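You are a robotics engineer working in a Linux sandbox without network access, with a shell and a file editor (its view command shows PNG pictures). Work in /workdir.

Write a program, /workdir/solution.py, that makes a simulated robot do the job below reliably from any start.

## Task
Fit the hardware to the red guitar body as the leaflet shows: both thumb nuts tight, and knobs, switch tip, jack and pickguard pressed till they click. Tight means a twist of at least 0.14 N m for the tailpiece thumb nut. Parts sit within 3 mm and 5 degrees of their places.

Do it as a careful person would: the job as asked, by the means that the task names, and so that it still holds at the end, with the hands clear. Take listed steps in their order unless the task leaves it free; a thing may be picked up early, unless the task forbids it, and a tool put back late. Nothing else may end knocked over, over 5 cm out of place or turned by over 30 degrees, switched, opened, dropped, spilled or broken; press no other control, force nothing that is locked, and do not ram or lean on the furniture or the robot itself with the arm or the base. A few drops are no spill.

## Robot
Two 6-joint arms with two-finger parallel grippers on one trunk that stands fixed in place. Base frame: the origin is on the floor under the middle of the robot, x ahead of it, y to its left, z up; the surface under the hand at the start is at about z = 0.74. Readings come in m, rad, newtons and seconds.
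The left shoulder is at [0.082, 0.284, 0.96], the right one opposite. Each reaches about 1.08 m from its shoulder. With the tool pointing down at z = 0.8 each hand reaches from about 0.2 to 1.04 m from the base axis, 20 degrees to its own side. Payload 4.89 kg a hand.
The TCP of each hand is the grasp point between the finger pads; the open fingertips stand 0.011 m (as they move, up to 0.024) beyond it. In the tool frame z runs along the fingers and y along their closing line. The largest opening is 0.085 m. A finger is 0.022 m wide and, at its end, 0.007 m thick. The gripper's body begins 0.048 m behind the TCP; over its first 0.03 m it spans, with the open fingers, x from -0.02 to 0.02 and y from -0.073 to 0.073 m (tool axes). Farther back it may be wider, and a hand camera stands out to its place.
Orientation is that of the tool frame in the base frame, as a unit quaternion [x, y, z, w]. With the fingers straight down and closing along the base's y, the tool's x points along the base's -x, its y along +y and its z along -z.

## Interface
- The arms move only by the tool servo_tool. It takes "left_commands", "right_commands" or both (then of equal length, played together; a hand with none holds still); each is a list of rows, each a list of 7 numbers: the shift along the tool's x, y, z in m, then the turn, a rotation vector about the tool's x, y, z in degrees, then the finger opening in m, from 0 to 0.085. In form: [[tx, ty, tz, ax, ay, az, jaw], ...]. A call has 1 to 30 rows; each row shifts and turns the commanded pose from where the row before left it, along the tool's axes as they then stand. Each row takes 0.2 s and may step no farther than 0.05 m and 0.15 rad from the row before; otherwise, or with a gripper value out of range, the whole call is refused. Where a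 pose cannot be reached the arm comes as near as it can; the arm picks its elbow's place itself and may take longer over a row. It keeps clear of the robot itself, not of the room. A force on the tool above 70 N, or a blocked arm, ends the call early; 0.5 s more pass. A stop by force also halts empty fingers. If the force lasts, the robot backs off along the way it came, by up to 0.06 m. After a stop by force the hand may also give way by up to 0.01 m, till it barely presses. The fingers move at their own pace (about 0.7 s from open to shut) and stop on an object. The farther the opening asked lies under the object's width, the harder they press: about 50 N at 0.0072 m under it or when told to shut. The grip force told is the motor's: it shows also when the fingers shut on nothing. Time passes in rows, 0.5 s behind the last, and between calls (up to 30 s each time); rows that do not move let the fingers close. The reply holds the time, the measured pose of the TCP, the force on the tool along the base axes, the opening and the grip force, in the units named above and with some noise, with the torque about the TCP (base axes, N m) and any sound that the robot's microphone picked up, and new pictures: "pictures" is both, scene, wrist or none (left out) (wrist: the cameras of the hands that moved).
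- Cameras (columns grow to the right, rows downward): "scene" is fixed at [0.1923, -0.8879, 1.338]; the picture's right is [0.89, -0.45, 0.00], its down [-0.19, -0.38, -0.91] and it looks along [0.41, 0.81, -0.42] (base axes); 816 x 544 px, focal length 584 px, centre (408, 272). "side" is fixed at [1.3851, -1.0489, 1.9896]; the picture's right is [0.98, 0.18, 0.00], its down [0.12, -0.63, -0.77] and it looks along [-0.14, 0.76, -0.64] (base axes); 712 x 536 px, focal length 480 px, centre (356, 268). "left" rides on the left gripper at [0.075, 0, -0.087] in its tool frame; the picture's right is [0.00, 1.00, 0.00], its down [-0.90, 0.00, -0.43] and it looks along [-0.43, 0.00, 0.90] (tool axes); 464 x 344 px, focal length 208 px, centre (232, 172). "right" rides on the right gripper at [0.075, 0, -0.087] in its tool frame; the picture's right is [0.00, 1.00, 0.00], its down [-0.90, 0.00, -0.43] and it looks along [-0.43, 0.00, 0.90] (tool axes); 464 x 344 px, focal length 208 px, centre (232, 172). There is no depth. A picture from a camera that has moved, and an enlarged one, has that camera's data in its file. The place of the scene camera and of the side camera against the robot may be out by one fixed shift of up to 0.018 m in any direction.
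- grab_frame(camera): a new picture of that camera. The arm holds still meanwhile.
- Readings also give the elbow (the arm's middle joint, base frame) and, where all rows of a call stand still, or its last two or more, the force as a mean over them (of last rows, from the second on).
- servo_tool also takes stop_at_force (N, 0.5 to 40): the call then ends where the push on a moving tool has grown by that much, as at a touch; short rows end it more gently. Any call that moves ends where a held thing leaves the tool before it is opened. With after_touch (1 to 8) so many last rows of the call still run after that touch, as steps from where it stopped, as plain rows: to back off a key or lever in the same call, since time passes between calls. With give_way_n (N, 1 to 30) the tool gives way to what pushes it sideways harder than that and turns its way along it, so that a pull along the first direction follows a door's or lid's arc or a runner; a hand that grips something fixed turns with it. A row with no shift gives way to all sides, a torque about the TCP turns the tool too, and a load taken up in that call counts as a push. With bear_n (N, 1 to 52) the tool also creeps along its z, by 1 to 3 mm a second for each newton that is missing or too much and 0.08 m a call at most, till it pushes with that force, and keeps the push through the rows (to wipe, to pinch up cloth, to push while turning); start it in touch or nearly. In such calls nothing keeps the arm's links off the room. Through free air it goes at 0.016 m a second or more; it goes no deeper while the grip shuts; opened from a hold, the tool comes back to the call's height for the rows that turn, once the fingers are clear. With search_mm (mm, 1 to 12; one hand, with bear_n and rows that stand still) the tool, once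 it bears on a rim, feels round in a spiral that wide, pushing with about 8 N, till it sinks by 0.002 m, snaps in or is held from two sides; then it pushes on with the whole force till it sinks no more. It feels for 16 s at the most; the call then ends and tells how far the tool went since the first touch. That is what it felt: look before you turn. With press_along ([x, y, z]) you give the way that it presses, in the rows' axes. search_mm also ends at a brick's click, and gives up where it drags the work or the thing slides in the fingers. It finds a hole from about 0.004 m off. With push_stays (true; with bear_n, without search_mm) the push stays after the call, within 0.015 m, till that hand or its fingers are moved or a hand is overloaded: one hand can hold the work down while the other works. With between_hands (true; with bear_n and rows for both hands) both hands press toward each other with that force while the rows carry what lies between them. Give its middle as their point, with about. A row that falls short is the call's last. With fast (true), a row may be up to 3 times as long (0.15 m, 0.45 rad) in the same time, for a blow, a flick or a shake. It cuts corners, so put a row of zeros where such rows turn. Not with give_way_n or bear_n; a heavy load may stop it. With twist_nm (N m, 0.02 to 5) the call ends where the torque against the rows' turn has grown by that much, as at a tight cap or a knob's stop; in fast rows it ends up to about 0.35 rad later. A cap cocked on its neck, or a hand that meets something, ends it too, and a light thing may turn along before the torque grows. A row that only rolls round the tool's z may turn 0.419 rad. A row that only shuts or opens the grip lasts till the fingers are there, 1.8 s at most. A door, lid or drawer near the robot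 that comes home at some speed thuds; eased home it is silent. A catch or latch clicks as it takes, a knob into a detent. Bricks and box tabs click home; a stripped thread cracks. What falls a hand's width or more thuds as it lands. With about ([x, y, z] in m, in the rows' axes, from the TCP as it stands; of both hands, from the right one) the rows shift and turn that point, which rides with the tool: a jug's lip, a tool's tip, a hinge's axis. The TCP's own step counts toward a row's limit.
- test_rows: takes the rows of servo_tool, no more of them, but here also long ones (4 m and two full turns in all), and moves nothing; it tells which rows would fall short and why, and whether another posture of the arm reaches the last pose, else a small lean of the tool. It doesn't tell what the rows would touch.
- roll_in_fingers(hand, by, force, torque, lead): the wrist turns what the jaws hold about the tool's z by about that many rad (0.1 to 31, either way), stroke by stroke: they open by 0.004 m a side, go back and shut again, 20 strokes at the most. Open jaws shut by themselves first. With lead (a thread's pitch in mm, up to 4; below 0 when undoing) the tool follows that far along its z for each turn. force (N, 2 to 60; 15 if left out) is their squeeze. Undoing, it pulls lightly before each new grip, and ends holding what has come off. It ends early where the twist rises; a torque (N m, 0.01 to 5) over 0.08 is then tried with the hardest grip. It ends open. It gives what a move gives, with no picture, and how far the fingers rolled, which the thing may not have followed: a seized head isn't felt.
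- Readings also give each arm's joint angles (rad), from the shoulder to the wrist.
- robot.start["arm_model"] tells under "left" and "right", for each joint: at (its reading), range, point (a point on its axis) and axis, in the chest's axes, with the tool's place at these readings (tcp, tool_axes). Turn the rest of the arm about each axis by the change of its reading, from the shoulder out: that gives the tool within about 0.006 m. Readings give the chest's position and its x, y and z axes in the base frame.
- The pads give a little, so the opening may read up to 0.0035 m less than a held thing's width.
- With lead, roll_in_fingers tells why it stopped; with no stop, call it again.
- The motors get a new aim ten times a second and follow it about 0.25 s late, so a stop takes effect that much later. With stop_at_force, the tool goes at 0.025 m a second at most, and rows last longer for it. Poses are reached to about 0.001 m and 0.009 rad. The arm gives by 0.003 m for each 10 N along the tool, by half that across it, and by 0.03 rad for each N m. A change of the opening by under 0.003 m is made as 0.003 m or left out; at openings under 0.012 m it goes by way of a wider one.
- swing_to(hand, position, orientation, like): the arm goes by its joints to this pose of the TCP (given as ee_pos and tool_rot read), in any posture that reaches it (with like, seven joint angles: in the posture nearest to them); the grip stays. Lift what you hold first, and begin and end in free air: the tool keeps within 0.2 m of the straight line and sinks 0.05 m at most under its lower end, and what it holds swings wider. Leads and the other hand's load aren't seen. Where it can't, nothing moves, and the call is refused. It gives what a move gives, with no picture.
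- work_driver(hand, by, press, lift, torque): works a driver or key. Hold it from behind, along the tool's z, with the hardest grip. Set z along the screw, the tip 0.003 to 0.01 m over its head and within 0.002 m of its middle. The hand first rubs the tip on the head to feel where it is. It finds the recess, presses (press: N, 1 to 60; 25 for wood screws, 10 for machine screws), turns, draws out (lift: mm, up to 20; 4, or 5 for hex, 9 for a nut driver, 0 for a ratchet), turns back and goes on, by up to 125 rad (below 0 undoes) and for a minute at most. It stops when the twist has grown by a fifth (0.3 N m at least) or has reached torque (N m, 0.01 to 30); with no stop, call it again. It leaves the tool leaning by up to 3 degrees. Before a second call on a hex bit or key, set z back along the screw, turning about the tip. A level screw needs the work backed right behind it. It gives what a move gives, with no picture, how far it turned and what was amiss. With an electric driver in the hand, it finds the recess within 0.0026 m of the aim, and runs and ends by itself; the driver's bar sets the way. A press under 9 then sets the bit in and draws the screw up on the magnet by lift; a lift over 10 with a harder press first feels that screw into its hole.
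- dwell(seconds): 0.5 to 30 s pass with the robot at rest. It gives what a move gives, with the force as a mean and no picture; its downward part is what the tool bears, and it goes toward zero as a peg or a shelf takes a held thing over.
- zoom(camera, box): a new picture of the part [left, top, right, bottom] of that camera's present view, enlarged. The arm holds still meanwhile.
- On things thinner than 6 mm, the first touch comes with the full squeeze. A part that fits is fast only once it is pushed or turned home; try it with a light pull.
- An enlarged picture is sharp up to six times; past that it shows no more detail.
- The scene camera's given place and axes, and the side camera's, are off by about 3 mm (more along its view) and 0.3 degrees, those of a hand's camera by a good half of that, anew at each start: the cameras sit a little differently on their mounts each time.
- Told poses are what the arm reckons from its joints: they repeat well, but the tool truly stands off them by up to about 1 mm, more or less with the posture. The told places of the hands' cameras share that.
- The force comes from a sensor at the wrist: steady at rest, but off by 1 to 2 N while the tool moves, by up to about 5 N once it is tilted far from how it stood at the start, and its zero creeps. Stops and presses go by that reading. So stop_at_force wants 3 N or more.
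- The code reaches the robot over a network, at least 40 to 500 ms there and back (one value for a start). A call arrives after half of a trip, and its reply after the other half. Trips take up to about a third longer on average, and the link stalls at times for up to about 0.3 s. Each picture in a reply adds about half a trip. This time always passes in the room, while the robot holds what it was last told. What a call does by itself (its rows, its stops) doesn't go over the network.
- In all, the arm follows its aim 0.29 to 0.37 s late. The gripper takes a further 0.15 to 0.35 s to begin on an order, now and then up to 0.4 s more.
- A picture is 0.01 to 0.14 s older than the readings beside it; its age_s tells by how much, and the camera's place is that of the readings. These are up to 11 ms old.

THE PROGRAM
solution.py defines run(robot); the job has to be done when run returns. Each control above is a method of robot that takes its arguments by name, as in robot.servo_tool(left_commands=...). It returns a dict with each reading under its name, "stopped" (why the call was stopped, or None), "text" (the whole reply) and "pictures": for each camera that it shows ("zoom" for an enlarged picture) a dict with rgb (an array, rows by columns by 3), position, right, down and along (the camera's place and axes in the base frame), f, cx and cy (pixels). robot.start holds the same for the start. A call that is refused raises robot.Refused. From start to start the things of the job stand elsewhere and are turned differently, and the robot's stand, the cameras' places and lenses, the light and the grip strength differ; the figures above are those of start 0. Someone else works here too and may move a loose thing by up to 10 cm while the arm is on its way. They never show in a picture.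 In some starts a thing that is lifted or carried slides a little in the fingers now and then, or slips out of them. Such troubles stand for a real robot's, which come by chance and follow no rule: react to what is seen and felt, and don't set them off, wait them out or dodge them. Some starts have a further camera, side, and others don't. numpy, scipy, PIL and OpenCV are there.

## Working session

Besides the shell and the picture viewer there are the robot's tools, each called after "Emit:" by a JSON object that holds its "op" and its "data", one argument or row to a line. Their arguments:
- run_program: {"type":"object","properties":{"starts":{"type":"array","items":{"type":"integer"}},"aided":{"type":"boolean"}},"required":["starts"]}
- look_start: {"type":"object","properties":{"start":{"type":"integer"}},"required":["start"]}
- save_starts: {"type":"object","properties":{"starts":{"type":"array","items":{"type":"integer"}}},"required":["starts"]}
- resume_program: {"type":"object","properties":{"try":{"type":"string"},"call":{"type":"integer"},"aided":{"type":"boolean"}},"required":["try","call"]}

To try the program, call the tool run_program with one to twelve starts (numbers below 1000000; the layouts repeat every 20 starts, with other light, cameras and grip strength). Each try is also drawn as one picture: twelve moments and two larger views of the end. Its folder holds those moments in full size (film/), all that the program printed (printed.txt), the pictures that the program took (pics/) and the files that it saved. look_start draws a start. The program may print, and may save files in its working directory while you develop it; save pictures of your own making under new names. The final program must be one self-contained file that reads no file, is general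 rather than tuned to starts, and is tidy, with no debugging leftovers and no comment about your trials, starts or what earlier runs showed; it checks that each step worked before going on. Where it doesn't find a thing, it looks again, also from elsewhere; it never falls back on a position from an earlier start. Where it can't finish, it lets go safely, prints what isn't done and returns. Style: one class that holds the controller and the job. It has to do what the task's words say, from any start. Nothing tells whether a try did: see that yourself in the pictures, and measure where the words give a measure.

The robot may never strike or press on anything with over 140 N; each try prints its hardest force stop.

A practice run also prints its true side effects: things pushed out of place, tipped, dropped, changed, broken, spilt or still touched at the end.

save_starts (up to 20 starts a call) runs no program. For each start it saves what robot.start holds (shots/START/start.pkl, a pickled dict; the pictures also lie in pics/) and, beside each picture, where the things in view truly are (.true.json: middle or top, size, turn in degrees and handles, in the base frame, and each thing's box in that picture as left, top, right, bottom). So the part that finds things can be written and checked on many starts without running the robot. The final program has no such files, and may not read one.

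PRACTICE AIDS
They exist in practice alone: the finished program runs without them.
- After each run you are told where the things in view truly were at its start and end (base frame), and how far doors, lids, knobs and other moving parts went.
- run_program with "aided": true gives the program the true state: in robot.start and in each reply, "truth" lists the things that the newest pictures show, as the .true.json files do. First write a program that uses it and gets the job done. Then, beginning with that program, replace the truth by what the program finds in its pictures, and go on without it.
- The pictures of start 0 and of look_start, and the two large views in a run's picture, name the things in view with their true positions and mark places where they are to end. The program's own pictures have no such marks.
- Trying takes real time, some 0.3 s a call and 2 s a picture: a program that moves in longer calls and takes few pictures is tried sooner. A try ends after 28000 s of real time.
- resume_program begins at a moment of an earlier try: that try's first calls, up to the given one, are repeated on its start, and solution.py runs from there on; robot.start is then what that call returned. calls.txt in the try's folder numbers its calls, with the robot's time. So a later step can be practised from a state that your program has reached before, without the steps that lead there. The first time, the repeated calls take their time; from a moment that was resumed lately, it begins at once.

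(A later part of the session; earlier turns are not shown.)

```bash
cd /workdir && ls && cat mk.sh && wc -l src/* dev/*.py && cat src/a_geom.py src/b_draw.py
```

```text
__pycache__
dev
mk.sh
pics
runs
shots
solution.py
src
start0
view
#!/bin/bash
# usage: mk.sh [dev tail]
cd /workdir
if [ -n "$1" ]; then cat src/[a-y]_*.py dev/devbase.py dev/$1.py > solution.py; else cat src/*.py > solution.py; fi
python3 -m py_compile solution.py && wc -l solution.py
   143 src/a_geom.py
   150 src/b_draw.py
   174 src/c_parts.py
   207 src/d_robot.py
    90 src/e_fit.py
   237 src/g_plan.py
   113 src/h_steps.py
    52 dev/base.py
    37 dev/collect.py
    40 dev/collect2.py
    40 dev/data.py
    50 dev/devbase.py
    28 dev/fitbody.py
    65 dev/fitfing.py
    68 dev/fitparts.py
    27 dev/guard0.py
    45 dev/guard1.py
     4 dev/lib.py
   110 dev/m0.py
   124 dev/old_a_geom.py
   114 dev/old_b_draw.py
    90 dev/old_d_fit.py
    34 dev/p1.py
    50 dev/pfit.py
    11 dev/see.py
    13 dev/truth.py
    39 dev/vis.py
    43 dev/x1.py
  2198 total
"""Fits the hardware to the guitar body in the order of the leaflet.

Every part and the body have an edge model that is fitted to zoomed pictures
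of the hand cameras. A part that lies badly is first set down upright. Each
part is measured again in the fingers, lowered onto its place under force
control, and checked by eye before the next one is taken.

Lengths are metres, except in the drawings of the parts, which are millimetres.
Poses are 4 x 4 matrices.
"""
import itertools
from types import SimpleNamespace

import cv2
import numpy as np
from scipy import ndimage
from scipy.spatial import ConvexHull, cKDTree
from scipy.spatial.transform import Rotation

MM = 0.001
HANDS = ("left", "right")
SIDE = {"left": 1, "right": -1}
UP = np.array([0.0, 0.0, 1.0])
OPEN = 0.085
UPRIGHT_REACH = 0.88
MAP_CORNER, MAP_SIZE = np.array([0.2, -0.9]), np.array([1200, 1800])
DETOUR = 6


# ---------------------------------------------------------------- geometry

def frame(position=(0, 0, 0), rotation=None):
    pose = np.eye(4)
    pose[:3, 3] = position
    if rotation is not None:
        pose[:3, :3] = rotation
    return pose


def spin(vector):
    return cv2.Rodrigues(np.array(vector, float))[0]


def rotvec(rotation):
    return Rotation.from_matrix(rotation).as_rotvec()


def turn(axis, degrees):
    return spin(np.radians(degrees) * np.eye(3)["xyz".index(axis)])


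def place(pose, points):
    return np.asarray(points) @ pose[:3, :3].T + pose[:3, 3]


def inverse(pose):
    return frame(-pose[:3, :3].T @ pose[:3, 3], pose[:3, :3].T)


def shifted(pose, shift):
    return frame(pose[:3, 3] + shift, pose[:3, :3])


def unit(vectors):
    vectors = np.asarray(vectors, float)
    return vectors / np.maximum(np.linalg.norm(vectors, axis=-1, keepdims=True), 1e-12)


def angle(a, b):
    return np.degrees(np.arccos(np.clip(unit(a) @ unit(b), -1, 1)))


def aligning(a, b):
    """The smallest rotation that takes direction a to direction b."""
    axis = np.cross(a, b)
    if np.linalg.norm(axis) < 1e-9:
        axis = np.cross(a, [0.6, 0.7, 0.4])
    return spin(unit(axis) * np.radians(angle(a, b)))


def pointing_down(yaw=0.0, tilt=0.0):
    """Tool axes with the fingers down, leant away from the camera's side by tilt."""
    return turn("z", yaw) @ turn("y", 180 - tilt)


def sphere_points(count):
    k = np.arange(count) + 0.5
    z, around = 1 - 2 * k / count, k * np.pi * (3 - np.sqrt(5))
    return np.c_[np.sqrt(1 - z * z) * np.cos(around), np.sqrt(1 - z * z) * np.sin(around), z]


def project(view, points):
    local = place(inverse(view.pose), points)
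    return view.f * local[..., :2] / np.maximum(local[..., 2:], 1e-3) + view.centre


def on_level(view, pixels, height):
    """Where the rays through these pixels meet the level plane at that height."""
    local = (np.asarray(pixels, float) - view.centre) / view.f
    rays = local @ view.pose[:3, :2].T + view.pose[:3, 2]
    return view.pose[:3, 3] + rays * (height - view.pose[2, 3]) / np.minimum(rays[..., 2:], -1e-3)


def sample(image, pixels):
    pixels = (pixels - 0.5).astype(np.float32)
    return cv2.remap(image, pixels[..., 0], pixels[..., 1], cv2.INTER_LINEAR,
                     borderMode=cv2.BORDER_REPLICATE)


def lattice(low, high, spacing):
    axes = [np.linspace(a, b, int(np.ceil((b - a) / spacing)) + 1) for a, b in zip(low, high)]
    return np.stack(np.meshgrid(*axes), axis=-1).reshape(-1, len(axes))


def box_skin(low, high, spacing):
    grid = lattice(low, high, spacing)
    return grid[(np.isclose(grid, low) | np.isclose(grid, high)).any(axis=1)]


def convex(corners):
    centre = (corners.min(axis=0) + corners.max(axis=0)) / 2
    return SimpleNamespace(corners=corners, centre=centre, radius=np.linalg.norm(corners - centre, axis=1).max(),
                           planes=np.unique(ConvexHull(corners).equations.round(7), axis=0))


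def moved(pose, shape):
    normals = shape.planes[:, :3] @ pose[:3, :3].T
    return SimpleNamespace(centre=place(pose, shape.centre), radius=shape.radius,
                           planes=np.c_[normals, shape.planes[:, 3] - normals @ pose[:3, 3]])


def hidden(points, eye, shape, margin=0.0):
    """Which points a convex shape, grown by margin, hides from the eye."""
    rays, offset = unit(points - eye), shape.centre - eye
    result = offset @ offset - (rays @ offset) ** 2 < (shape.radius + 2 * abs(margin)) ** 2
    normals, levels = shape.planes[:, :3], shape.planes[:, 3] - margin
    start = points[result] @ normals.T + levels
    rate = normals @ eye + levels - start
    cut = -start / np.where(np.abs(rate) < 1e-12, 1e-12, rate)
    enter = np.where(rate < 0, cut, 0.0).max(axis=1)
    leave = np.where(rate > -1e-12, cut, 1.0).min(axis=1)
    result[result] = np.maximum(enter, 0) < np.minimum(leave, 1)
    return result


# ---------------------------------------------------------------- drawing tools

def circle(diameter, at=(0, 0), sides=None):
    sides = sides or (32 if diameter > 10 else 16)
    around = np.arange(sides) * 2 * np.pi / sides
    return np.c_[np.cos(around), np.sin(around)] * diameter / 2 + at


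def oblong(length, width, radius=0.0, at=(0, 0)):
    corners = np.array([[1, 1], [-1, 1], [-1, -1], [1, -1]]) * [length / 2 - radius, width / 2 - radius]
    if not radius:
        return corners + at
    steps = 6 if length > 95 else 3
    arcs = [(k + np.linspace(0, 1, steps + 1)) * np.pi / 2 for k in range(4)]
    return np.vstack([c + radius * np.c_[np.cos(a), np.sin(a)] for c, a in zip(corners, arcs)]) + at


def at_height(outline, z):
    return np.c_[outline, np.full(len(outline), float(z))]


def solid(*levels, sharp=None):
    """A body through outlines given as (z, outline) from below; sharp lists the rims that show."""
    rings = [at_height(outline, z) for z, outline in levels]
    ahead = [np.roll(ring, -1, axis=0) for ring in rings]
    walls = [unit(np.cross(ahead[i] - rings[i], rings[i + 1] - rings[i])) for i in range(len(rings) - 1)]
    faces = [np.tile(-UP, (len(rings[0]), 1))] + walls + [np.tile(UP, (len(rings[0]), 1))]
    sharp = (0, len(rings) - 1) if sharp is None else sharp
    edges = [(ring, ahead[i], faces[i], faces[i + 1], np.full(len(ring), i in sharp))
             for i, ring in enumerate(rings)]
    for i, wall in enumerate(walls):
        before = np.roll(wall, 1, axis=0)
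        edges.append((rings[i], rings[i + 1], before, wall, (before * wall).sum(axis=1) < 0.6))
    return SimpleNamespace(edges=edges, corners=np.vstack(rings))


def block(outline, low, high, sharp=None):
    return solid((low, outline), (high, outline), sharp=sharp)


def rod(diameter, low, high, at=(0, 0), sides=None, sharp=None):
    return block(circle(diameter, at, sides), low, high, sharp)


def lathed(*levels, sharp=None):
    """A round body through (z, diameter) pairs."""
    return solid(*[(z, circle(diameter, sides=32)) for z, diameter in levels], sharp=sharp)


def mark(outline, z, facing=1):
    """An outline that shows on a flat face, as the mouth of a hole does."""
    ring = at_height(outline, z)
    normal = np.tile(facing * UP, (len(ring), 1))
    edges = [(ring, np.roll(ring, -1, axis=0), normal, normal, np.ones(len(ring), bool))]
    return SimpleNamespace(edges=edges, corners=None)


def pocket(outline, sides=None):
    """The rim of a cavity in the face z = 0, or its first few sides."""
    ring = at_height(outline, 0)
    ahead = np.roll(ring, -1, axis=0)
    edge = (ring, ahead, np.tile(UP, (len(ring), 1)), unit(np.cross(UP, ahead - ring)), np.ones(len(ring), bool))
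    return SimpleNamespace(edges=[tuple(column[:sides] for column in edge)], corners=None)


def placed(piece, rotation, shift=(0, 0, 0)):
    pose = frame(shift, rotation)
    edges = [(place(pose, start), place(pose, end), first @ rotation.T, second @ rotation.T, crease)
             for start, end, first, second, crease in piece.edges]
    return SimpleNamespace(edges=edges, corners=None if piece.corners is None else place(pose, piece.corners))


def edge_model(pieces, spacing=1.0):
    """Points along all edges of a drawing, each with its direction and its two faces."""
    columns = []
    for owner, piece in enumerate(pieces):
        for start, end, first, second, crease in piece.edges:
            length = np.linalg.norm(end - start, axis=1)
            count = np.ceil(length / spacing - 0.2).astype(int).clip(1)
            k = np.repeat(np.arange(len(start)), count)
            share = np.concatenate([(np.arange(n) + 0.5) / n for n in count])[:, None]
            columns.append(((start[k] + share * (end - start)[k]) * MM, unit(end - start)[k], first[k],
                            second[k], crease[k], (length / count)[k] * MM, np.full(len(k), owner)))
    names = ("points", "tangents", "first", "second", "crease", "length", "owner")
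    model = SimpleNamespace(**{n: np.concatenate(c) for n, c in zip(names, zip(*columns))})
    model.solids = {i: convex(p.corners * MM) for i, p in enumerate(pieces) if p.corners is not None}
    return model


def visible_edges(model, eye, blockers=()):
    """Indices of the model's points that show as edges from the eye (model axes)."""
    sight = unit(eye - model.points)
    first, second = (sight * model.first).sum(axis=1), (sight * model.second).sum(axis=1)
    shows = ((first > 0) != (second > 0)) | (model.crease & (np.minimum(first, second) > 0.15))
    shows &= np.abs((sight * model.tangents).sum(axis=1)) < 0.97
    index = np.flatnonzero(shows)
    for owner, shape in model.solids.items():
        index = index[(model.owner[index] == owner) | ~hidden(model.points[index], eye, shape, -0.15 * MM)]
    for shape in blockers:
        index = index[~hidden(model.points[index], eye, shape, 0.5 * MM)]
    return index


def skin_of(model, spacing=1.5 * MM):
    """Points all over the surface of a model's solids."""
    points = [model.points[np.isin(model.owner, list(model.solids))][::2]]
    for shape in model.solids.values():
        low, high = shape.corners.min(axis=0), shape.corners.max(axis=0)
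        grid = lattice(low + 0.2 * MM, high - 0.2 * MM, spacing)
        depth = (grid @ shape.planes[:, :3].T + shape.planes[:, 3]).max(axis=1)
        points.append(grid[(depth <= 0) & (depth > -spacing)])
    return np.vstack(points)


# ---------------------------------------------------------------- the hand

def fingertip_reach(opening):
    """How far the fingertips stand beyond the TCP."""
    return np.sqrt(0.057 ** 2 - (opening / 2 - 0.006) ** 2) - 0.0331


def hand_boxes(opening):
    """The hand as boxes (low corner, high corner) in tool axes; the first four are the fingers."""
    inner, tip = opening / 2 / MM, fingertip_reach(opening) / MM
    halves = [((-11, inner, tip - 37.5), (11, inner + 7, tip)),
              ((-8, inner + 7, tip - 37.5), (8, inner + 13.5, tip - 6)),
              ((-20, inner, tip - 62), (20, inner + 33, tip - 37))]
    boxes = [np.sort(np.array(half) * [1, sign, 1], axis=0) for half in halves for sign in (1, -1)]
    wide = 64 + inner / 4
    boxes += [((-20, -wide, -86), (20, wide, -48)), ((-56, -45, -135), (38, 45, -86)),
              ((38, -16, -135), (100, 16, -84)), ((-46, -46, -240), (46, 46, -135))]
    return np.array(boxes, float) * MM


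def hand_points(opening):
    """Points on the fingers' lower ends, close together, and on the rest of the hand, farther apart."""
    boxes = hand_boxes(opening)
    fingers = [box_skin(np.maximum(low, high - [1, 1, 0.021]), high, 3.6 * MM) for low, high in boxes[:4]]
    return np.vstack(fingers), np.vstack([box_skin(low, high, 14 * MM) for low, high in boxes[4:]])


def pad_drawing():
    """The two finger pads at the largest opening, in tool axes."""
    arc = np.linspace(0, np.pi / 2, 5)
    corner = np.c_[6.3 + 4.65 * np.cos(arc), 5.95 + 4.65 * np.sin(arc)]
    profile = np.vstack([[(10.95, -26.7)], corner, corner[::-1] * [-1, 1], [(-10.95, -26.7)]])
    pad = solid((42.7, profile), (44.3, profile), (49.4, profile), sharp=(1, 2))
    return [placed(pad, np.array([[1.0, 0, 0], [0, 0, sign], [0, 1, 0]])) for sign in (1, -1)]
```

```bash
cd /workdir && cat src/c_parts.py
```

```text
# ---------------------------------------------------------------- the guitar and its hardware
# The body's axes: x toward the neck, y away from the control cavity, z = 0 on its face.

BOARD_LEVEL, TABLE_LEVEL = -38 * MM, -47 * MM
BOARD_OUTLINE = oblong(800, 320, at=(11, -20))
RESTS = np.array([326, -119])
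FIXTURES = [(oblong(30, 29, at=(291, -45)), 13), *[(oblong(9, 25, at=RESTS + (x, 0)), 17) for x in (-16, 16)]]
BODY_OUTLINE = np.array([
    (-169, 0), (-165, -68), (-152, -102), (-130, -124), (-96, -130), (-48, -126), (0, -116), (48, -106),
    (136, -110), (156, -102), (161, -86), (143, -64), (146, -45), (172, -34), (174, -4), (172, 30),
    (186, 58), (189, 78), (160, 95), (132, 102), (88, 97), (48, 87), (24, 89), (-12, 102), (-52, 120),
    (-84, 125), (-112, 122), (-136, 110), (-156, 84), (-167, 52)], float)
GUARD_OUTLINE = np.array([
    (-59.5, 17.4), (-58.9, 10.8), (-55.1, 3.6), (-50.2, -2.1), (-43.8, -6.8), (-35.2, -11.2), (-25.9, -14.7),
    (-15.3, -18.0), (-5.2, -20.3), (8.1, -22.5), (25.5, -24.0), (39.1, -23.8), (47.1, -22.9), (55.2, -21.0),
    (60.3, -17.7), (61.5, -13.8), (60.2, -7.2), (56.0, 4.4), (55.9, 14.8), (54.5, 19.2), (49.4, 22.3),
    (40.7, 23.8), (29.0, 24.4), (-2.5, 24.1), (-31.4, 24.6), (-45.1, 24.2), (-56.1, 22.0)])
STRINGS = (np.arange(6) - 2.5) * 10.22
SHAFTS, LEVER = (-45, -12, 21), 50


def body_drawing():
    pieces = [pocket(oblong(34.7, 84.6, 6.15, (x, 0))) for x in (-3.9, 86.2)]
    pieces += [pocket(oblong(114.5, 21.5, at=(-69.1, -89))), pocket(oblong(44, 51.9, at=(136.4, 0)), 3),
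               mark(circle(16, (-142, -20)), 0), mark(circle(4.7, (44.2, -71.1)), 0),
               mark(circle(4.7, (104.3, -71.1)), 0)]
    for sign in (1, -1):
        post, stud = (-44, 37.05 * sign), (-88, 41.1 * sign)
        pieces += [mark(circle(16.4, post), 5.1), rod(3.7, 5.1, 14.7, post, sharp=()),
                   mark(circle(14.3, stud), 3.2), rod(5.9, 3.2, 21.3, stud, sharp=())]
    return pieces


def part_drawings():
    """Each kind of part upright about its middle, with its length along x."""
    case = oblong(84.6, 34.6, 6.8)
    pickup = [solid((-12.25, oblong(82, 32, 5.5)), (-10.9, case), (11.65, case), (12.25, oblong(83.4, 33.4, 6.2)),
                    sharp=(1, 3))] + [mark(circle(4.8, (x, 0)), 13.1) for x in STRINGS]
    bar = oblong(87, 13, 4)
    bridge = [solid((-6.5, bar), (1.4, bar), (2.4, oblong(85, 11, 3)), sharp=(0,))]
    bridge += [solid((2.4, oblong(9.05, 5.8, at=(x, 0))), (6.2, oblong(9.05, 0.3, at=(x, 0))), sharp=(0,))
               for x in STRINGS]
    bar = oblong(99.7, 17.5, 7.7)
    tailpiece = [solid((-5.8, bar), (3.8, bar), (5.7, oblong(96.5, 14.3, 6.1)), sharp=(0,))]
    guard = [block(GUARD_OUTLINE, 5.5, 8, sharp=(1,))]
    for sign in (1, -1):
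        bridge += [mark(circle(4.15, (37.07 * sign, 0)), z, facing) for z, facing in ((2.4, 1), (-6.5, -1))]
        tailpiece += [mark(circle(6.45, (41.1 * sign, 0)), z, facing) for z, facing in ((5.7, 1), (-5.6, -1))]
        tailpiece += [placed(mark(circle(2.4, (x, 0), 8), 8.75), turn("x", 90 * sign)) for x in STRINGS]
        peg = (30 * sign, 0)
        guard += [mark(circle(5.85, peg), 8.4), rod(9, -1, 5.5, peg, sharp=(0,)), rod(4.8, -8.5, -1, peg, sharp=())]
    nut = [lathed((-5.5, 19.7), (-4.75, 21.2), (4.75, 21.2), (5.5, 19.7)),
           mark(circle(6.55), 5.5), mark(circle(6.55), -5.5, -1)]
    jack = [rod(15.75, -13.5, 4.35, sharp=(0,)), lathed((4.35, 32), (6.5, 32), (7.5, 19), sharp=(0,)),
            rod(17.1, 7.5, 13.45, sides=6), mark(circle(6.15), 13.45)]
    plate = [block(oblong(113.6, 20.4), -15.3, -1.5, sharp=(0,)), block(oblong(131.8, 29.4, 12.9), -1.5, 0, sharp=(1,)),
             rod(9.85, 0, 6.35, (LEVER, 0), sharp=(1,)), rod(3.1, 6.35, 14.7, (LEVER, 0), sharp=(1,))]
    plate += [rod(5.7, 2, 14, (x, 0), sharp=(1,)) for x in SHAFTS]
    knob = [lathed((-8, 21.15), (-3.3, 22.3), (6.6, 20.15), (8, 17.15)), mark(circle(6.2), -8, -1)]
    tip = [lathed((-7.85, 10.45), (-5.65, 11.8), (4.9, 11.8), (7.85, 6.15)), mark(circle(3.55), -7.85, -1)]
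    return {"black pickup": pickup, "cream pickup": pickup, "bridge": bridge, "tailpiece": tailpiece,
            "thumb nut": nut, "jack": jack, "control plate": plate, "knob": knob, "switch tip": tip,
            "pickguard": guard}


def pinch(rotation, middle, width, span, length=0.0, step=0.0, cost=0.0):
    """Where the pads may close on a part: along the y of these axes, about middle.

    They meet it between the heights in span, over length along x; the second
    pad's place lies higher than the first's by step.
    """
    patch = lattice((-length / 2, 0, span[0]), (length / 2, 0, span[1]), 2.0)
    return SimpleNamespace(pose=frame(np.array(middle) * MM, rotation), width=width * MM, cost=cost,
                           patches=[(patch + sign * step / 2 * UP) * MM for sign in (1, -1)],
                           offsets=(0,) if length else (0, 3, -3, 6, -6))


def bar_pinches(width, span, places, thickness=None):
    """Across a bar's sides and, for one that lies on its side, across its top and bottom."""
    pinches = [pinch(np.eye(3), (x, 0, 0), width, span, 24, cost=abs(x) / 25) for x in places]
    if thickness:
        low, high = thickness
        pinches += [pinch(turn("x", 90), (x, 0, (low + high) / 2), high - low, (2 - width / 2, width / 2 - 2), 24,
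                          cost=2 + abs(x) / 25) for x in places]
    return pinches


def round_pinches(width, span, cost=0.0):
    return [pinch(turn("z", around), (0, 0, 0), width, span, cost=cost) for around in range(0, 180, 15)]


def guard_pinches():
    """Across the pickguard's long edges, also askew, since one of them mostly rests on the table."""
    pinches = []
    for x, skew in itertools.product((-28, -20, -10, 0, 12, 25), range(-40, 41, 5)):
        curved = np.interp(min(x + 11, 30), *GUARD_OUTLINE[1:12].T)
        width, lean = 24.3 - curved, np.radians(skew)
        pinches.append(pinch(turn("x", skew), (x, (24.3 + curved) / 2, 6.75),
                             width * np.cos(lean) + 2.5 * abs(np.sin(lean)), (-1, 1), 16,
                             width * np.sin(lean), abs(x - 10) / 25 + abs(skew) / 6))
    return pinches


def grip_table(pinches, skin):
    """All tool poses, in the part's axes, in which the pads get a fair bite on it."""
    rows = []
    for spot in pinches:
        tip, boxes = fingertip_reach(spot.width), hand_boxes(spot.width + 1.6 * MM)[:7]
        for lean, side in itertools.product(range(0, 360, 15), (0, 180)):
            axes = turn("y", lean) @ turn("z", side)
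            patches = [patch @ axes for patch in spot.patches]
            nearest = max(patch[:, 2].min() for patch in patches)
            shifts = np.array([(x * MM, 0, nearest + depth * MM - tip) for x in spot.offsets
                               for depth in (2, 2.7, 3.5, 4.5, 5.5, 7, 9, 12)])
            inside = [patch - shifts[:, None] for patch in patches]
            bites = np.min([np.minimum(np.minimum(tip - p[..., 2], 0.012 - np.abs(p[..., 0])),
                                       p[..., 2] - tip + 0.036).max(axis=1) for p in inside], axis=0)
            points = place(inverse(spot.pose), skin) @ axes
            points = points[(np.abs(points[:, 1]) > spot.width / 2 + 0.8 * MM) | (points[:, 2] < nearest - 0.03)]
            local = (points[::3] - shifts[:, None])[:, :, None]
            struck = ((local > boxes[:, 0]) & (local < boxes[:, 1])).all(axis=3).any(axis=(1, 2))
            for shift, bite in zip(shifts[~struck], bites[~struck]):
                if bite > 1.5 * MM:
                    rows.append((spot.pose @ frame(axes @ shift, axes), spot.width,
                                 spot.cost + 12 * MM / min(bite, 9 * MM) + abs(shift[0]) / 0.02))
    return SimpleNamespace(**dict(zip(("pose", "width", "cost"), map(np.array, zip(*rows)))))


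def catalogue():
    """The kinds of part.

    entry is the way from the first touch to the seat, turns are the part's
    symmetries, and steady is the lean (degrees) from which it falls back upright.
    """
    half = [np.eye(3), turn("z", 180)]
    pickup = dict(pinches=bar_pinches(34.3, (-10, 11.5), (0, 12, -12, 22, -22), (-12.25, 13)), turns=half, entry=16)
    hexagon = [pinch(turn("z", around), (0, 0, 0), 14.8, (8, 13.4), 6) for around in (0, 60, 120)]
    kinds = {
        "black pickup": pickup, "cream pickup": pickup,
        "bridge": dict(pinches=bar_pinches(13, (-6, 1.5), (0, 10, -10, 20, -20), (-6.5, 6.3)), turns=half, entry=9.6),
        "tailpiece": dict(pinches=bar_pinches(17.6, (-5, 3.7), (0, 10, -10, 20, -20), (-5.5, 5.5)), turns=half,
                          entry=18),
        "thumb nut": dict(pinches=round_pinches(21, (-4.7, 4.7)), turns=[np.eye(3), turn("x", 180)], entry=7,
                          round=True),
        "jack": dict(pinches=hexagon + round_pinches(32, (4.4, 6.4), 2) + round_pinches(15.7, (-13, 0), 2),
                     entry=18, round=True, clicks=True, steady=10),
        "control plate": dict(pinches=bar_pinches(29.2, (-1.5, 0), (0, 15, -15, 30, -30), (-15.3, 15)), entry=14,
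                              steady=20),
        "knob": dict(pinches=round_pinches(22, (-7, 4)), entry=12, round=True, clicks=True),
        "switch tip": dict(pinches=round_pinches(11.8, (-5.6, 4.9)), entry=8, round=True, clicks=True, steady=10),
        "pickguard": dict(pinches=guard_pinches(), entry=7.5, clicks=True)}
    for name, drawing in part_drawings().items():
        model = edge_model(drawing)
        given = {"turns": [np.eye(3)], "round": False, "clicks": False, "steady": 30, **kinds[name]}
        skin = skin_of(model)
        corners = np.vstack([shape.corners for shape in model.solids.values()])
        kinds[name] = SimpleNamespace(name=name, drawing=drawing, model=model, skin=skin, corners=corners,
                                      radius=np.linalg.norm(corners, axis=1).max(),
                                      grips=grip_table(given["pinches"], skin), **given)
    return kinds


def leaflet():
    """The steps in their order: the kind of part and its seat, in the body's axes."""
    across, plate = turn("z", 90), np.array([-69.1, -89, 1.5])
    seats = [("black pickup", (-3.9, 0, -4), across), ("cream pickup", (86.2, 0, -4), across),
             ("bridge", (-44, 0, 11.6), across), ("tailpiece", (-88, 0, 8.8), across),
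             ("thumb nut", (-88, 41.1, 19.8), None), ("thumb nut", (-88, -41.1, 19.8), None),
             ("jack", (-142, -20, -4.35), None), ("control plate", plate, None)]
    seats += [("knob", plate + (x, 0, 10.5), None) for x in SHAFTS]
    seats += [("switch tip", plate + (LEVER, 0, 14.3), None), ("pickguard", (74.25, -71.1, 1), None)]
    return [(name, frame(np.array(position) * MM, rotation)) for name, position, rotation in seats]
```

```bash
cd /workdir && cat src/d_robot.py src/e_fit.py
```

```text
class GuitarJob:
    """Controls both arms and does the job. A step that goes wrong raises RuntimeError and is tried anew."""

    def __init__(self, robot):
        self.robot = robot
        self.state = dict(robot.start)
        self.jaw = dict.fromkeys(HANDS, OPEN)
        self.held = dict.fromkeys(HANDS)
        self.mount = {hand: inverse(self.tool(hand)) @ self.camera_pose(robot.start["pictures"][hand])
                      for hand in HANDS}
        self.lens = {hand: robot.start["pictures"][hand] for hand in HANDS}
        self.correction = {hand: np.eye(4) for hand in HANDS}
        self.kinds = catalogue()
        self.steps = [SimpleNamespace(kind=self.kinds[name], seat=seat, fitted=None) for name, seat in leaflet()]
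        self.loose = []
        self.body = self.bench = self.terrain = None
        self.body_skin = skin_of(edge_model(body_drawing()))
        self.clutter = np.zeros((0, 3))
        self.reachable = {}

    # ------------------------------------------------------------ the arms

    def call(self, control, **arguments):
        try:
            reply = getattr(self.robot, control)(**arguments)
        except self.robot.Refused as refusal:
            raise RuntimeError(f"{control} was refused: {refusal}") from refusal
        self.state.update(reply)
        return reply

    def tool(self, hand):
        return frame(self.state[hand + "_ee_pos"], Rotation.from_quat(self.state[hand + "_tool_rot"]).as_matrix())

    def opening(self, hand):
        return float(np.clip(self.state[hand + "_opening"], 0, OPEN))

    def shoulder(self, hand):
        return self.forward(hand, self.robot.start["arm_model"][hand]["at"])[1][0]

    def forward(self, hand, joints):
        """The tool's pose at these joint angles, and a point on each joint's axis with its direction."""
        arm = self.robot.start["arm_model"][hand]
        link = frame(self.state["chest position"], np.transpose(self.state["chest axes"]))
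        points, axes = [], []
        for point, axis, change in zip(np.array(arm["point"]), np.array(arm["axis"]), np.subtract(joints, arm["at"])):
            points.append(place(link, point))
            axes.append(link[:3, :3] @ axis)
            rotation = spin(axis * change)
            link = link @ frame(point - rotation @ point, rotation)
        return link @ frame(arm["tcp"], np.transpose(arm["tool_axes"])), np.array(points), np.array(axes)

    def solve(self, hand, goal):
        """Joint angles for a tool pose, well inside their ranges and away from singular postures, or None."""
        arm = self.robot.start["arm_model"][hand]
        low, high = np.transpose(arm["range"])
        joints = np.array(arm["at"])
        pose, points, axes = self.forward(hand, joints)
        if np.linalg.norm(goal[:3, 3] - 0.24 * goal[:3, 2] - points[0]) > 1.03:
            return None
        x = pose[:3, :3].T @ aligning(goal[:3, 2], pose[:3, 2]) @ goal[:3, 0]
        joints[6] += np.arctan2(x[1], x[0]) * np.sign(axes[6] @ pose[:3, 2])
        for _ in range(20):
            pose, points, axes = self.forward(hand, joints)
            error = np.r_[goal[:3, 3] - pose[:3, 3], 0.3 * rotvec(goal[:3, :3] @ pose[:3, :3].T)]
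            if np.linalg.norm(error) < 0.3 * MM:
                joints[6] = (joints[6] + np.pi) % (2 * np.pi) - np.pi
                inside = np.all((high == low) | ((joints > low + 0.15) & (joints < high - 0.15)))
                return joints if inside and joints[3] > 0.25 and 0.45 < joints[5] < np.pi - 0.45 else None
            jacobian = np.c_[np.cross(axes, pose[:3, 3] - points), 0.3 * axes].T
            step = jacobian.T @ np.linalg.solve(jacobian @ jacobian.T + 1e-5 * np.eye(6), error)
            joints = joints + step * min(1, 0.5 / np.abs(step).max())
            joints[3] = max(joints[3], 0.1)
        return None

    def servo(self, hand, poses, rest=0, **options):
        """Runs the tool through poses, one a row, and then rests; stops early where a call is stopped."""
        path = [self.tool(hand)] + list(poses)
        steps = [inverse(a) @ b for a, b in zip(path, path[1:])] + [np.eye(4)] * rest
        rows = [[*step[:3, 3].tolist(), *np.degrees(rotvec(step[:3, :3])).tolist(), float(self.jaw[hand])]
                for step in steps]
        for first in range(0, len(rows), 30):
            reply = self.call("servo_tool", **{hand + "_commands": rows[first:first + 30]}, **options)
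            if reply["stopped"]:
                break
        return reply

    @staticmethod
    def line(start, goal, pace):
        """Poses along the straight way to the goal, at most pace apart."""
        shift, turned = goal[:3, 3] - start[:3, 3], rotvec(goal[:3, :3] @ start[:3, :3].T)
        count = int(max(np.linalg.norm(shift) / pace, np.linalg.norm(turned) / 0.13)) + 1
        return [frame(start[:3, 3] + share * shift, spin(share * turned) @ start[:3, :3])
                for share in np.arange(1, count + 1) / count]

    def go(self, hand, poses, rest=1):
        """Moves through free air and makes sure that the tool got there."""
        reply = self.servo(hand, poses, rest)
        if reply["stopped"]:
            raise RuntimeError(f"the {hand} hand was stopped: {reply['stopped']}")
        if self.missed(hand, poses[-1]) > 6 * MM:
            self.servo(hand, self.line(self.tool(hand), poses[-1], 0.02), 2)
            if self.missed(hand, poses[-1]) > 6 * MM:
                raise RuntimeError(f"the {hand} hand fell short of its goal")

    def missed(self, hand, goal):
        error = inverse(self.tool(hand)) @ goal
        return np.linalg.norm(error[:3, 3]) + 0.05 * np.linalg.norm(rotvec(error[:3, :3]))

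    def glide(self, hand, goal, pace=0.02):
        self.go(hand, self.line(self.tool(hand), goal, pace))

    def settle(self, hand, goal):
        """Brings the tool exactly to a nearby goal."""
        for _ in range(4):
            self.go(hand, self.line(self.tool(hand), goal, 0.01), rest=3)
            if self.missed(hand, goal) < 0.25 * MM:
                break

    def feel(self, hand, goal, force, pace=1 * MM):
        """Creeps toward the goal and tells whether a touch ended the move."""
        reply = self.servo(hand, self.line(self.tool(hand), goal, pace), rest=1, stop_at_force=force)
        return bool(reply["stopped"])

    def set_jaw(self, hand, opening):
        self.jaw[hand] = float(np.clip(opening, 0, OPEN))
        self.servo(hand, [], rest=3)

    def travel(self, hand, goal, margin=12 * MM):
        """Goes to the goal over everything on the way, no higher than need be."""
        start, joints = self.tool(hand), np.array(self.state[hand + "_joint angles"])
        target = self.solve(hand, goal)
        if target is None:
            raise RuntimeError(f"the {hand} hand cannot reach its goal")
        shift = goal[:3, 3] - start[:3, 3]
        count = int(max(np.linalg.norm(shift) / 0.04, np.abs(target - joints).max() / 0.13)) + 1
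        while True:
            path = [frame(start[:3, 3] + share * shift, self.forward(hand, joints + share * (target - joints))[0][:3, :3])
                    for share in np.arange(1, count) / count] + [goal]
            if max(np.linalg.norm(rotvec(a[:3, :3].T @ b[:3, :3])) for a, b in zip([start] + path, path)) < 0.145:
                break
            count += 1 + count // 5
        probes = np.array([pose for a, b in zip([start] + path, path) for pose in self.line(a, b, 0.01)])
        lack = margin - self.room_on_way(hand, probes)
        if lack.max() > 0:
            level = (probes[:, 2, 3] + lack).max()
            first, *across = [shifted(pose, max(level - pose[2, 3], 0) * UP) for pose in [start] + path]
            path = self.line(start, first, 0.025) + across + self.line(across[-1], goal, 0.025)
        self.go(hand, path, rest=2)

    def park(self, hand):
        """Takes the empty hand up and out to its own side."""
        goal = frame((0.42, 0.56 * SIDE[hand], self.bench[2, 3] + 0.25), pointing_down())
        if self.missed(hand, goal) > 0.02:
            self.travel(hand, goal, 0.04)

    def use(self, hand):
        self.park(HANDS[1 - HANDS.index(hand)])

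    # ------------------------------------------------------------ the hand cameras

    @staticmethod
    def camera_pose(picture):
        axes = np.c_[picture["right"], picture["down"], picture["along"]]
        return frame(picture["position"], Rotation.from_matrix(axes).as_matrix())

    def camera(self, hand, tool):
        """The hand's camera at a tool pose, without a picture."""
        lens = self.lens[hand]
        return SimpleNamespace(pose=tool @ self.mount[hand] @ self.correction[hand], f=lens["f"],
                               centre=np.array([lens["cx"], lens["cy"]]), size=np.array(lens["rgb"].shape[1::-1]))

    def zoom(self, hand, box):
        picture = self.call("zoom", camera=hand, box=[int(round(side)) for side in box])["pictures"]["zoom"]
        told = self.camera_pose(picture)
        tool = told @ inverse(self.mount[hand])
        blockers = [moved(tool, convex(lattice(low, high, 1.0))) for low, high in hand_boxes(self.opening(hand))[:7]]
        return SimpleNamespace(rgb=picture["rgb"], pose=told @ self.correction[hand], f=picture["f"],
                               centre=np.array([picture["cx"], picture["cy"]]), tool=tool, hand=hand,
                               blockers=blockers, blurred={})

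    def zoom_on(self, hand, points, border=6 * MM):
        """An enlarged picture that takes in these points, with a border round them."""
        camera = self.camera(hand, self.tool(hand))
        pixels = project(camera, points).clip(0, camera.size)
        low, high = pixels.min(axis=0), pixels.max(axis=0)
        extent = high - low + 2 * border * camera.f / np.linalg.norm(np.mean(points, axis=0) - camera.pose[:3, 3])
        half = camera.size / 2 * np.clip((extent / camera.size).max(), 1 / 6, 1)
        middle = ((low + high) / 2).clip(half, camera.size - half)
        return self.zoom(hand, np.r_[middle - half, middle + half])

    def calibrate(self, hand):
        """Finds how the camera sits on its mount from where it sees the open finger pads."""
        back = inverse(self.mount[hand] @ self.correction[hand])
        pads = edge_model([placed(pad, back[:3, :3], back[:3, 3] / MM) for pad in pad_drawing()])
        camera = self.camera(hand, self.tool(hand))
        views = [self.zoom_on(hand, place(camera.pose, shape.corners), 4 * MM) for shape in pads.solids.values()]
        for view in views:
            view.pose, view.blockers = np.eye(4), []
        prior = (np.eye(4), np.eye(3), (2, 2, 2, 0.12, 0.12, 0.12))
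        seeds = [frame((x * MM, y * MM, 0)) for x, y in ((0, 0), (2.5, 0), (-2.5, 0), (0, 2.5), (0, -2.5))]
        fits = [self.fit(pads, seed, views, (2.5, 1.6, 1, 0.6, 0.4, 0.25), prior) for seed in seeds]
        scores = [self.agreement(pads, pose, views)[0] for pose in fits]
        if max(scores) > 0.55:
            self.correction[hand] = self.correction[hand] @ inverse(fits[int(np.argmax(scores))])
        return max(scores) > 0.55
    # ------------------------------------------------------------ fitting models to pictures

    @staticmethod
    def smoothed(view, step):
        if step not in view.blurred:
            view.blurred[step] = cv2.GaussianBlur(view.rgb.astype(np.float32), (0, 0), 0.75 * step)
        return view.blurred[step]

    @staticmethod
    def edges_in(view, model, pose):
        """Indices of the model's edge points that lie in the picture and show."""
        back = inverse(pose)
        blockers = [moved(back, shape) for shape in view.blockers]
        index = visible_edges(model, place(back, view.pose[:3, 3]), blockers)
        pixels = project(view, place(pose, model.points[index]))
        return index[((pixels > 3) & (pixels < np.array(view.rgb.shape[1::-1]) - 3)).all(axis=1)]

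    def match_edges(self, view, model, pose, index, reach):
        """Looks across each model edge, as far as reach, for the picture's edge.

        Gives the points, their gaps to the edges found (m), the gaps' gradients
        with respect to the points, and how clear each edge is (0 to 1).
        """
        points = place(pose, model.points[index])
        local = place(inverse(view.pose), points)
        pixels = project(view, points)
        along = unit(project(view, points + 1e-4 * model.tangents[index] @ pose[:3, :3].T) - pixels)
        across = along[:, ::-1] * [1, -1]
        grain = local[:, 2] / view.f
        span = max(reach / np.median(grain), 2.0)
        step = int(2 ** np.clip(np.round(np.log2(span / 7)), 0, 3))
        offsets = np.arange(-np.ceil(span / step) - 2, np.ceil(span / step) + 3) * step
        line = pixels[:, None] + offsets[:, None] * across[:, None]
        image = self.smoothed(view, step)
        profile = sum(sample(image, line + k * step * along[:, None]) for k in (-1.5, 0, 1.5)) / 3
        light = np.linalg.norm(profile[:, 1:-1], axis=2)
        slope = np.linalg.norm(profile[:, 2:] - profile[:, :-2], axis=2) / np.sqrt(0.25 + light / 300)
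        left, middle, right = slope[:, :-2], slope[:, 1:-1], slope[:, 2:]
        clear = np.where((middle >= left) & (middle > right), middle ** 2 / (middle ** 2 + 14 ** 2), 0)
        bias = np.exp(-1.5 * (offsets[2:-2] / span) ** 2) * (middle + 1) ** 0.15
        best = np.arange(len(points)), (clear * bias).argmax(axis=1)
        bend = np.minimum(left[best] - 2 * middle[best] + right[best], -1e-6)
        found = offsets[2:-2][best[1]] + step * np.clip(0.5 * (left[best] - right[best]) / bend, -0.5, 0.5)
        gradient = np.c_[across, -(across * local[:, :2]).sum(axis=1) / local[:, 2]] @ view.pose[:3, :3].T
        return SimpleNamespace(points=points, gap=found * grain, gradient=gradient, clear=clear[best],
                               length=model.length[index], grain=grain)

    @staticmethod
    def normal_equations(match, jacobian, reach):
        """Robust least squares terms; each 4 mm of edge counts as one reading."""
        noise = 0.3 * reach + 0.3 * match.grain
        weight = match.clear * match.length / (4 * MM) / noise ** 2 / (1 + (match.gap / noise) ** 2) ** 1.5
        return jacobian.T @ (jacobian * weight[:, None]), jacobian.T @ (weight * match.gap)

    def fit(self, model, pose, views, reaches=(2.5, 1.6, 1.0, 0.6, 0.4), prior=None):
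        """Refines a pose by the pictures' edges.

        prior is (pose, axes, spreads): the expected pose, and its spread in three
        shifts (mm) and three turns (degrees) about those axes.
        """
        expected, axes, spreads = prior or (pose, np.eye(3), (8, 8, 8, 20, 20, 20))
        scaled = np.kron(np.eye(2), axes.T) / (np.array(spreads) * np.repeat([MM, np.pi / 180], 3))[:, None]
        stiffness = scaled.T @ scaled
        for reach in reaches:
            shown = [self.edges_in(view, model, pose) for view in views]
            for _ in range(3):
                error = np.r_[expected[:3, 3] - pose[:3, 3], rotvec(expected[:3, :3] @ pose[:3, :3].T)]
                lhs, rhs = stiffness.copy(), stiffness @ error
                for view, index in zip(views, shown):
                    if len(index):
                        match = self.match_edges(view, model, pose, index, reach * MM)
                        jacobian = np.c_[match.gradient, np.cross(match.points - pose[:3, 3], match.gradient)]
                        a, b = self.normal_equations(match, jacobian, reach * MM)
                        lhs, rhs = lhs + a, rhs + b
                change = 1.3 * np.linalg.solve(lhs, rhs)
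                pose = frame(pose[:3, 3] + change[:3], spin(change[3:]) @ pose[:3, :3])
        return pose

    def agreement(self, model, pose, views):
        """The share of the model's visible edges that the pictures confirm, and their length per view."""
        confirmed = total = 0.0
        for view in views:
            index = self.edges_in(view, model, pose)
            if len(index):
                match = self.match_edges(view, model, pose, index, 0.5 * MM)
                near = np.exp(-0.5 * (match.gap / (0.2 * MM + 0.55 * match.grain)) ** 2)
                confirmed += (match.length * match.clear * near).sum()
                total += match.length.sum()
        return confirmed / max(total, 1e-9), total / len(views)
```

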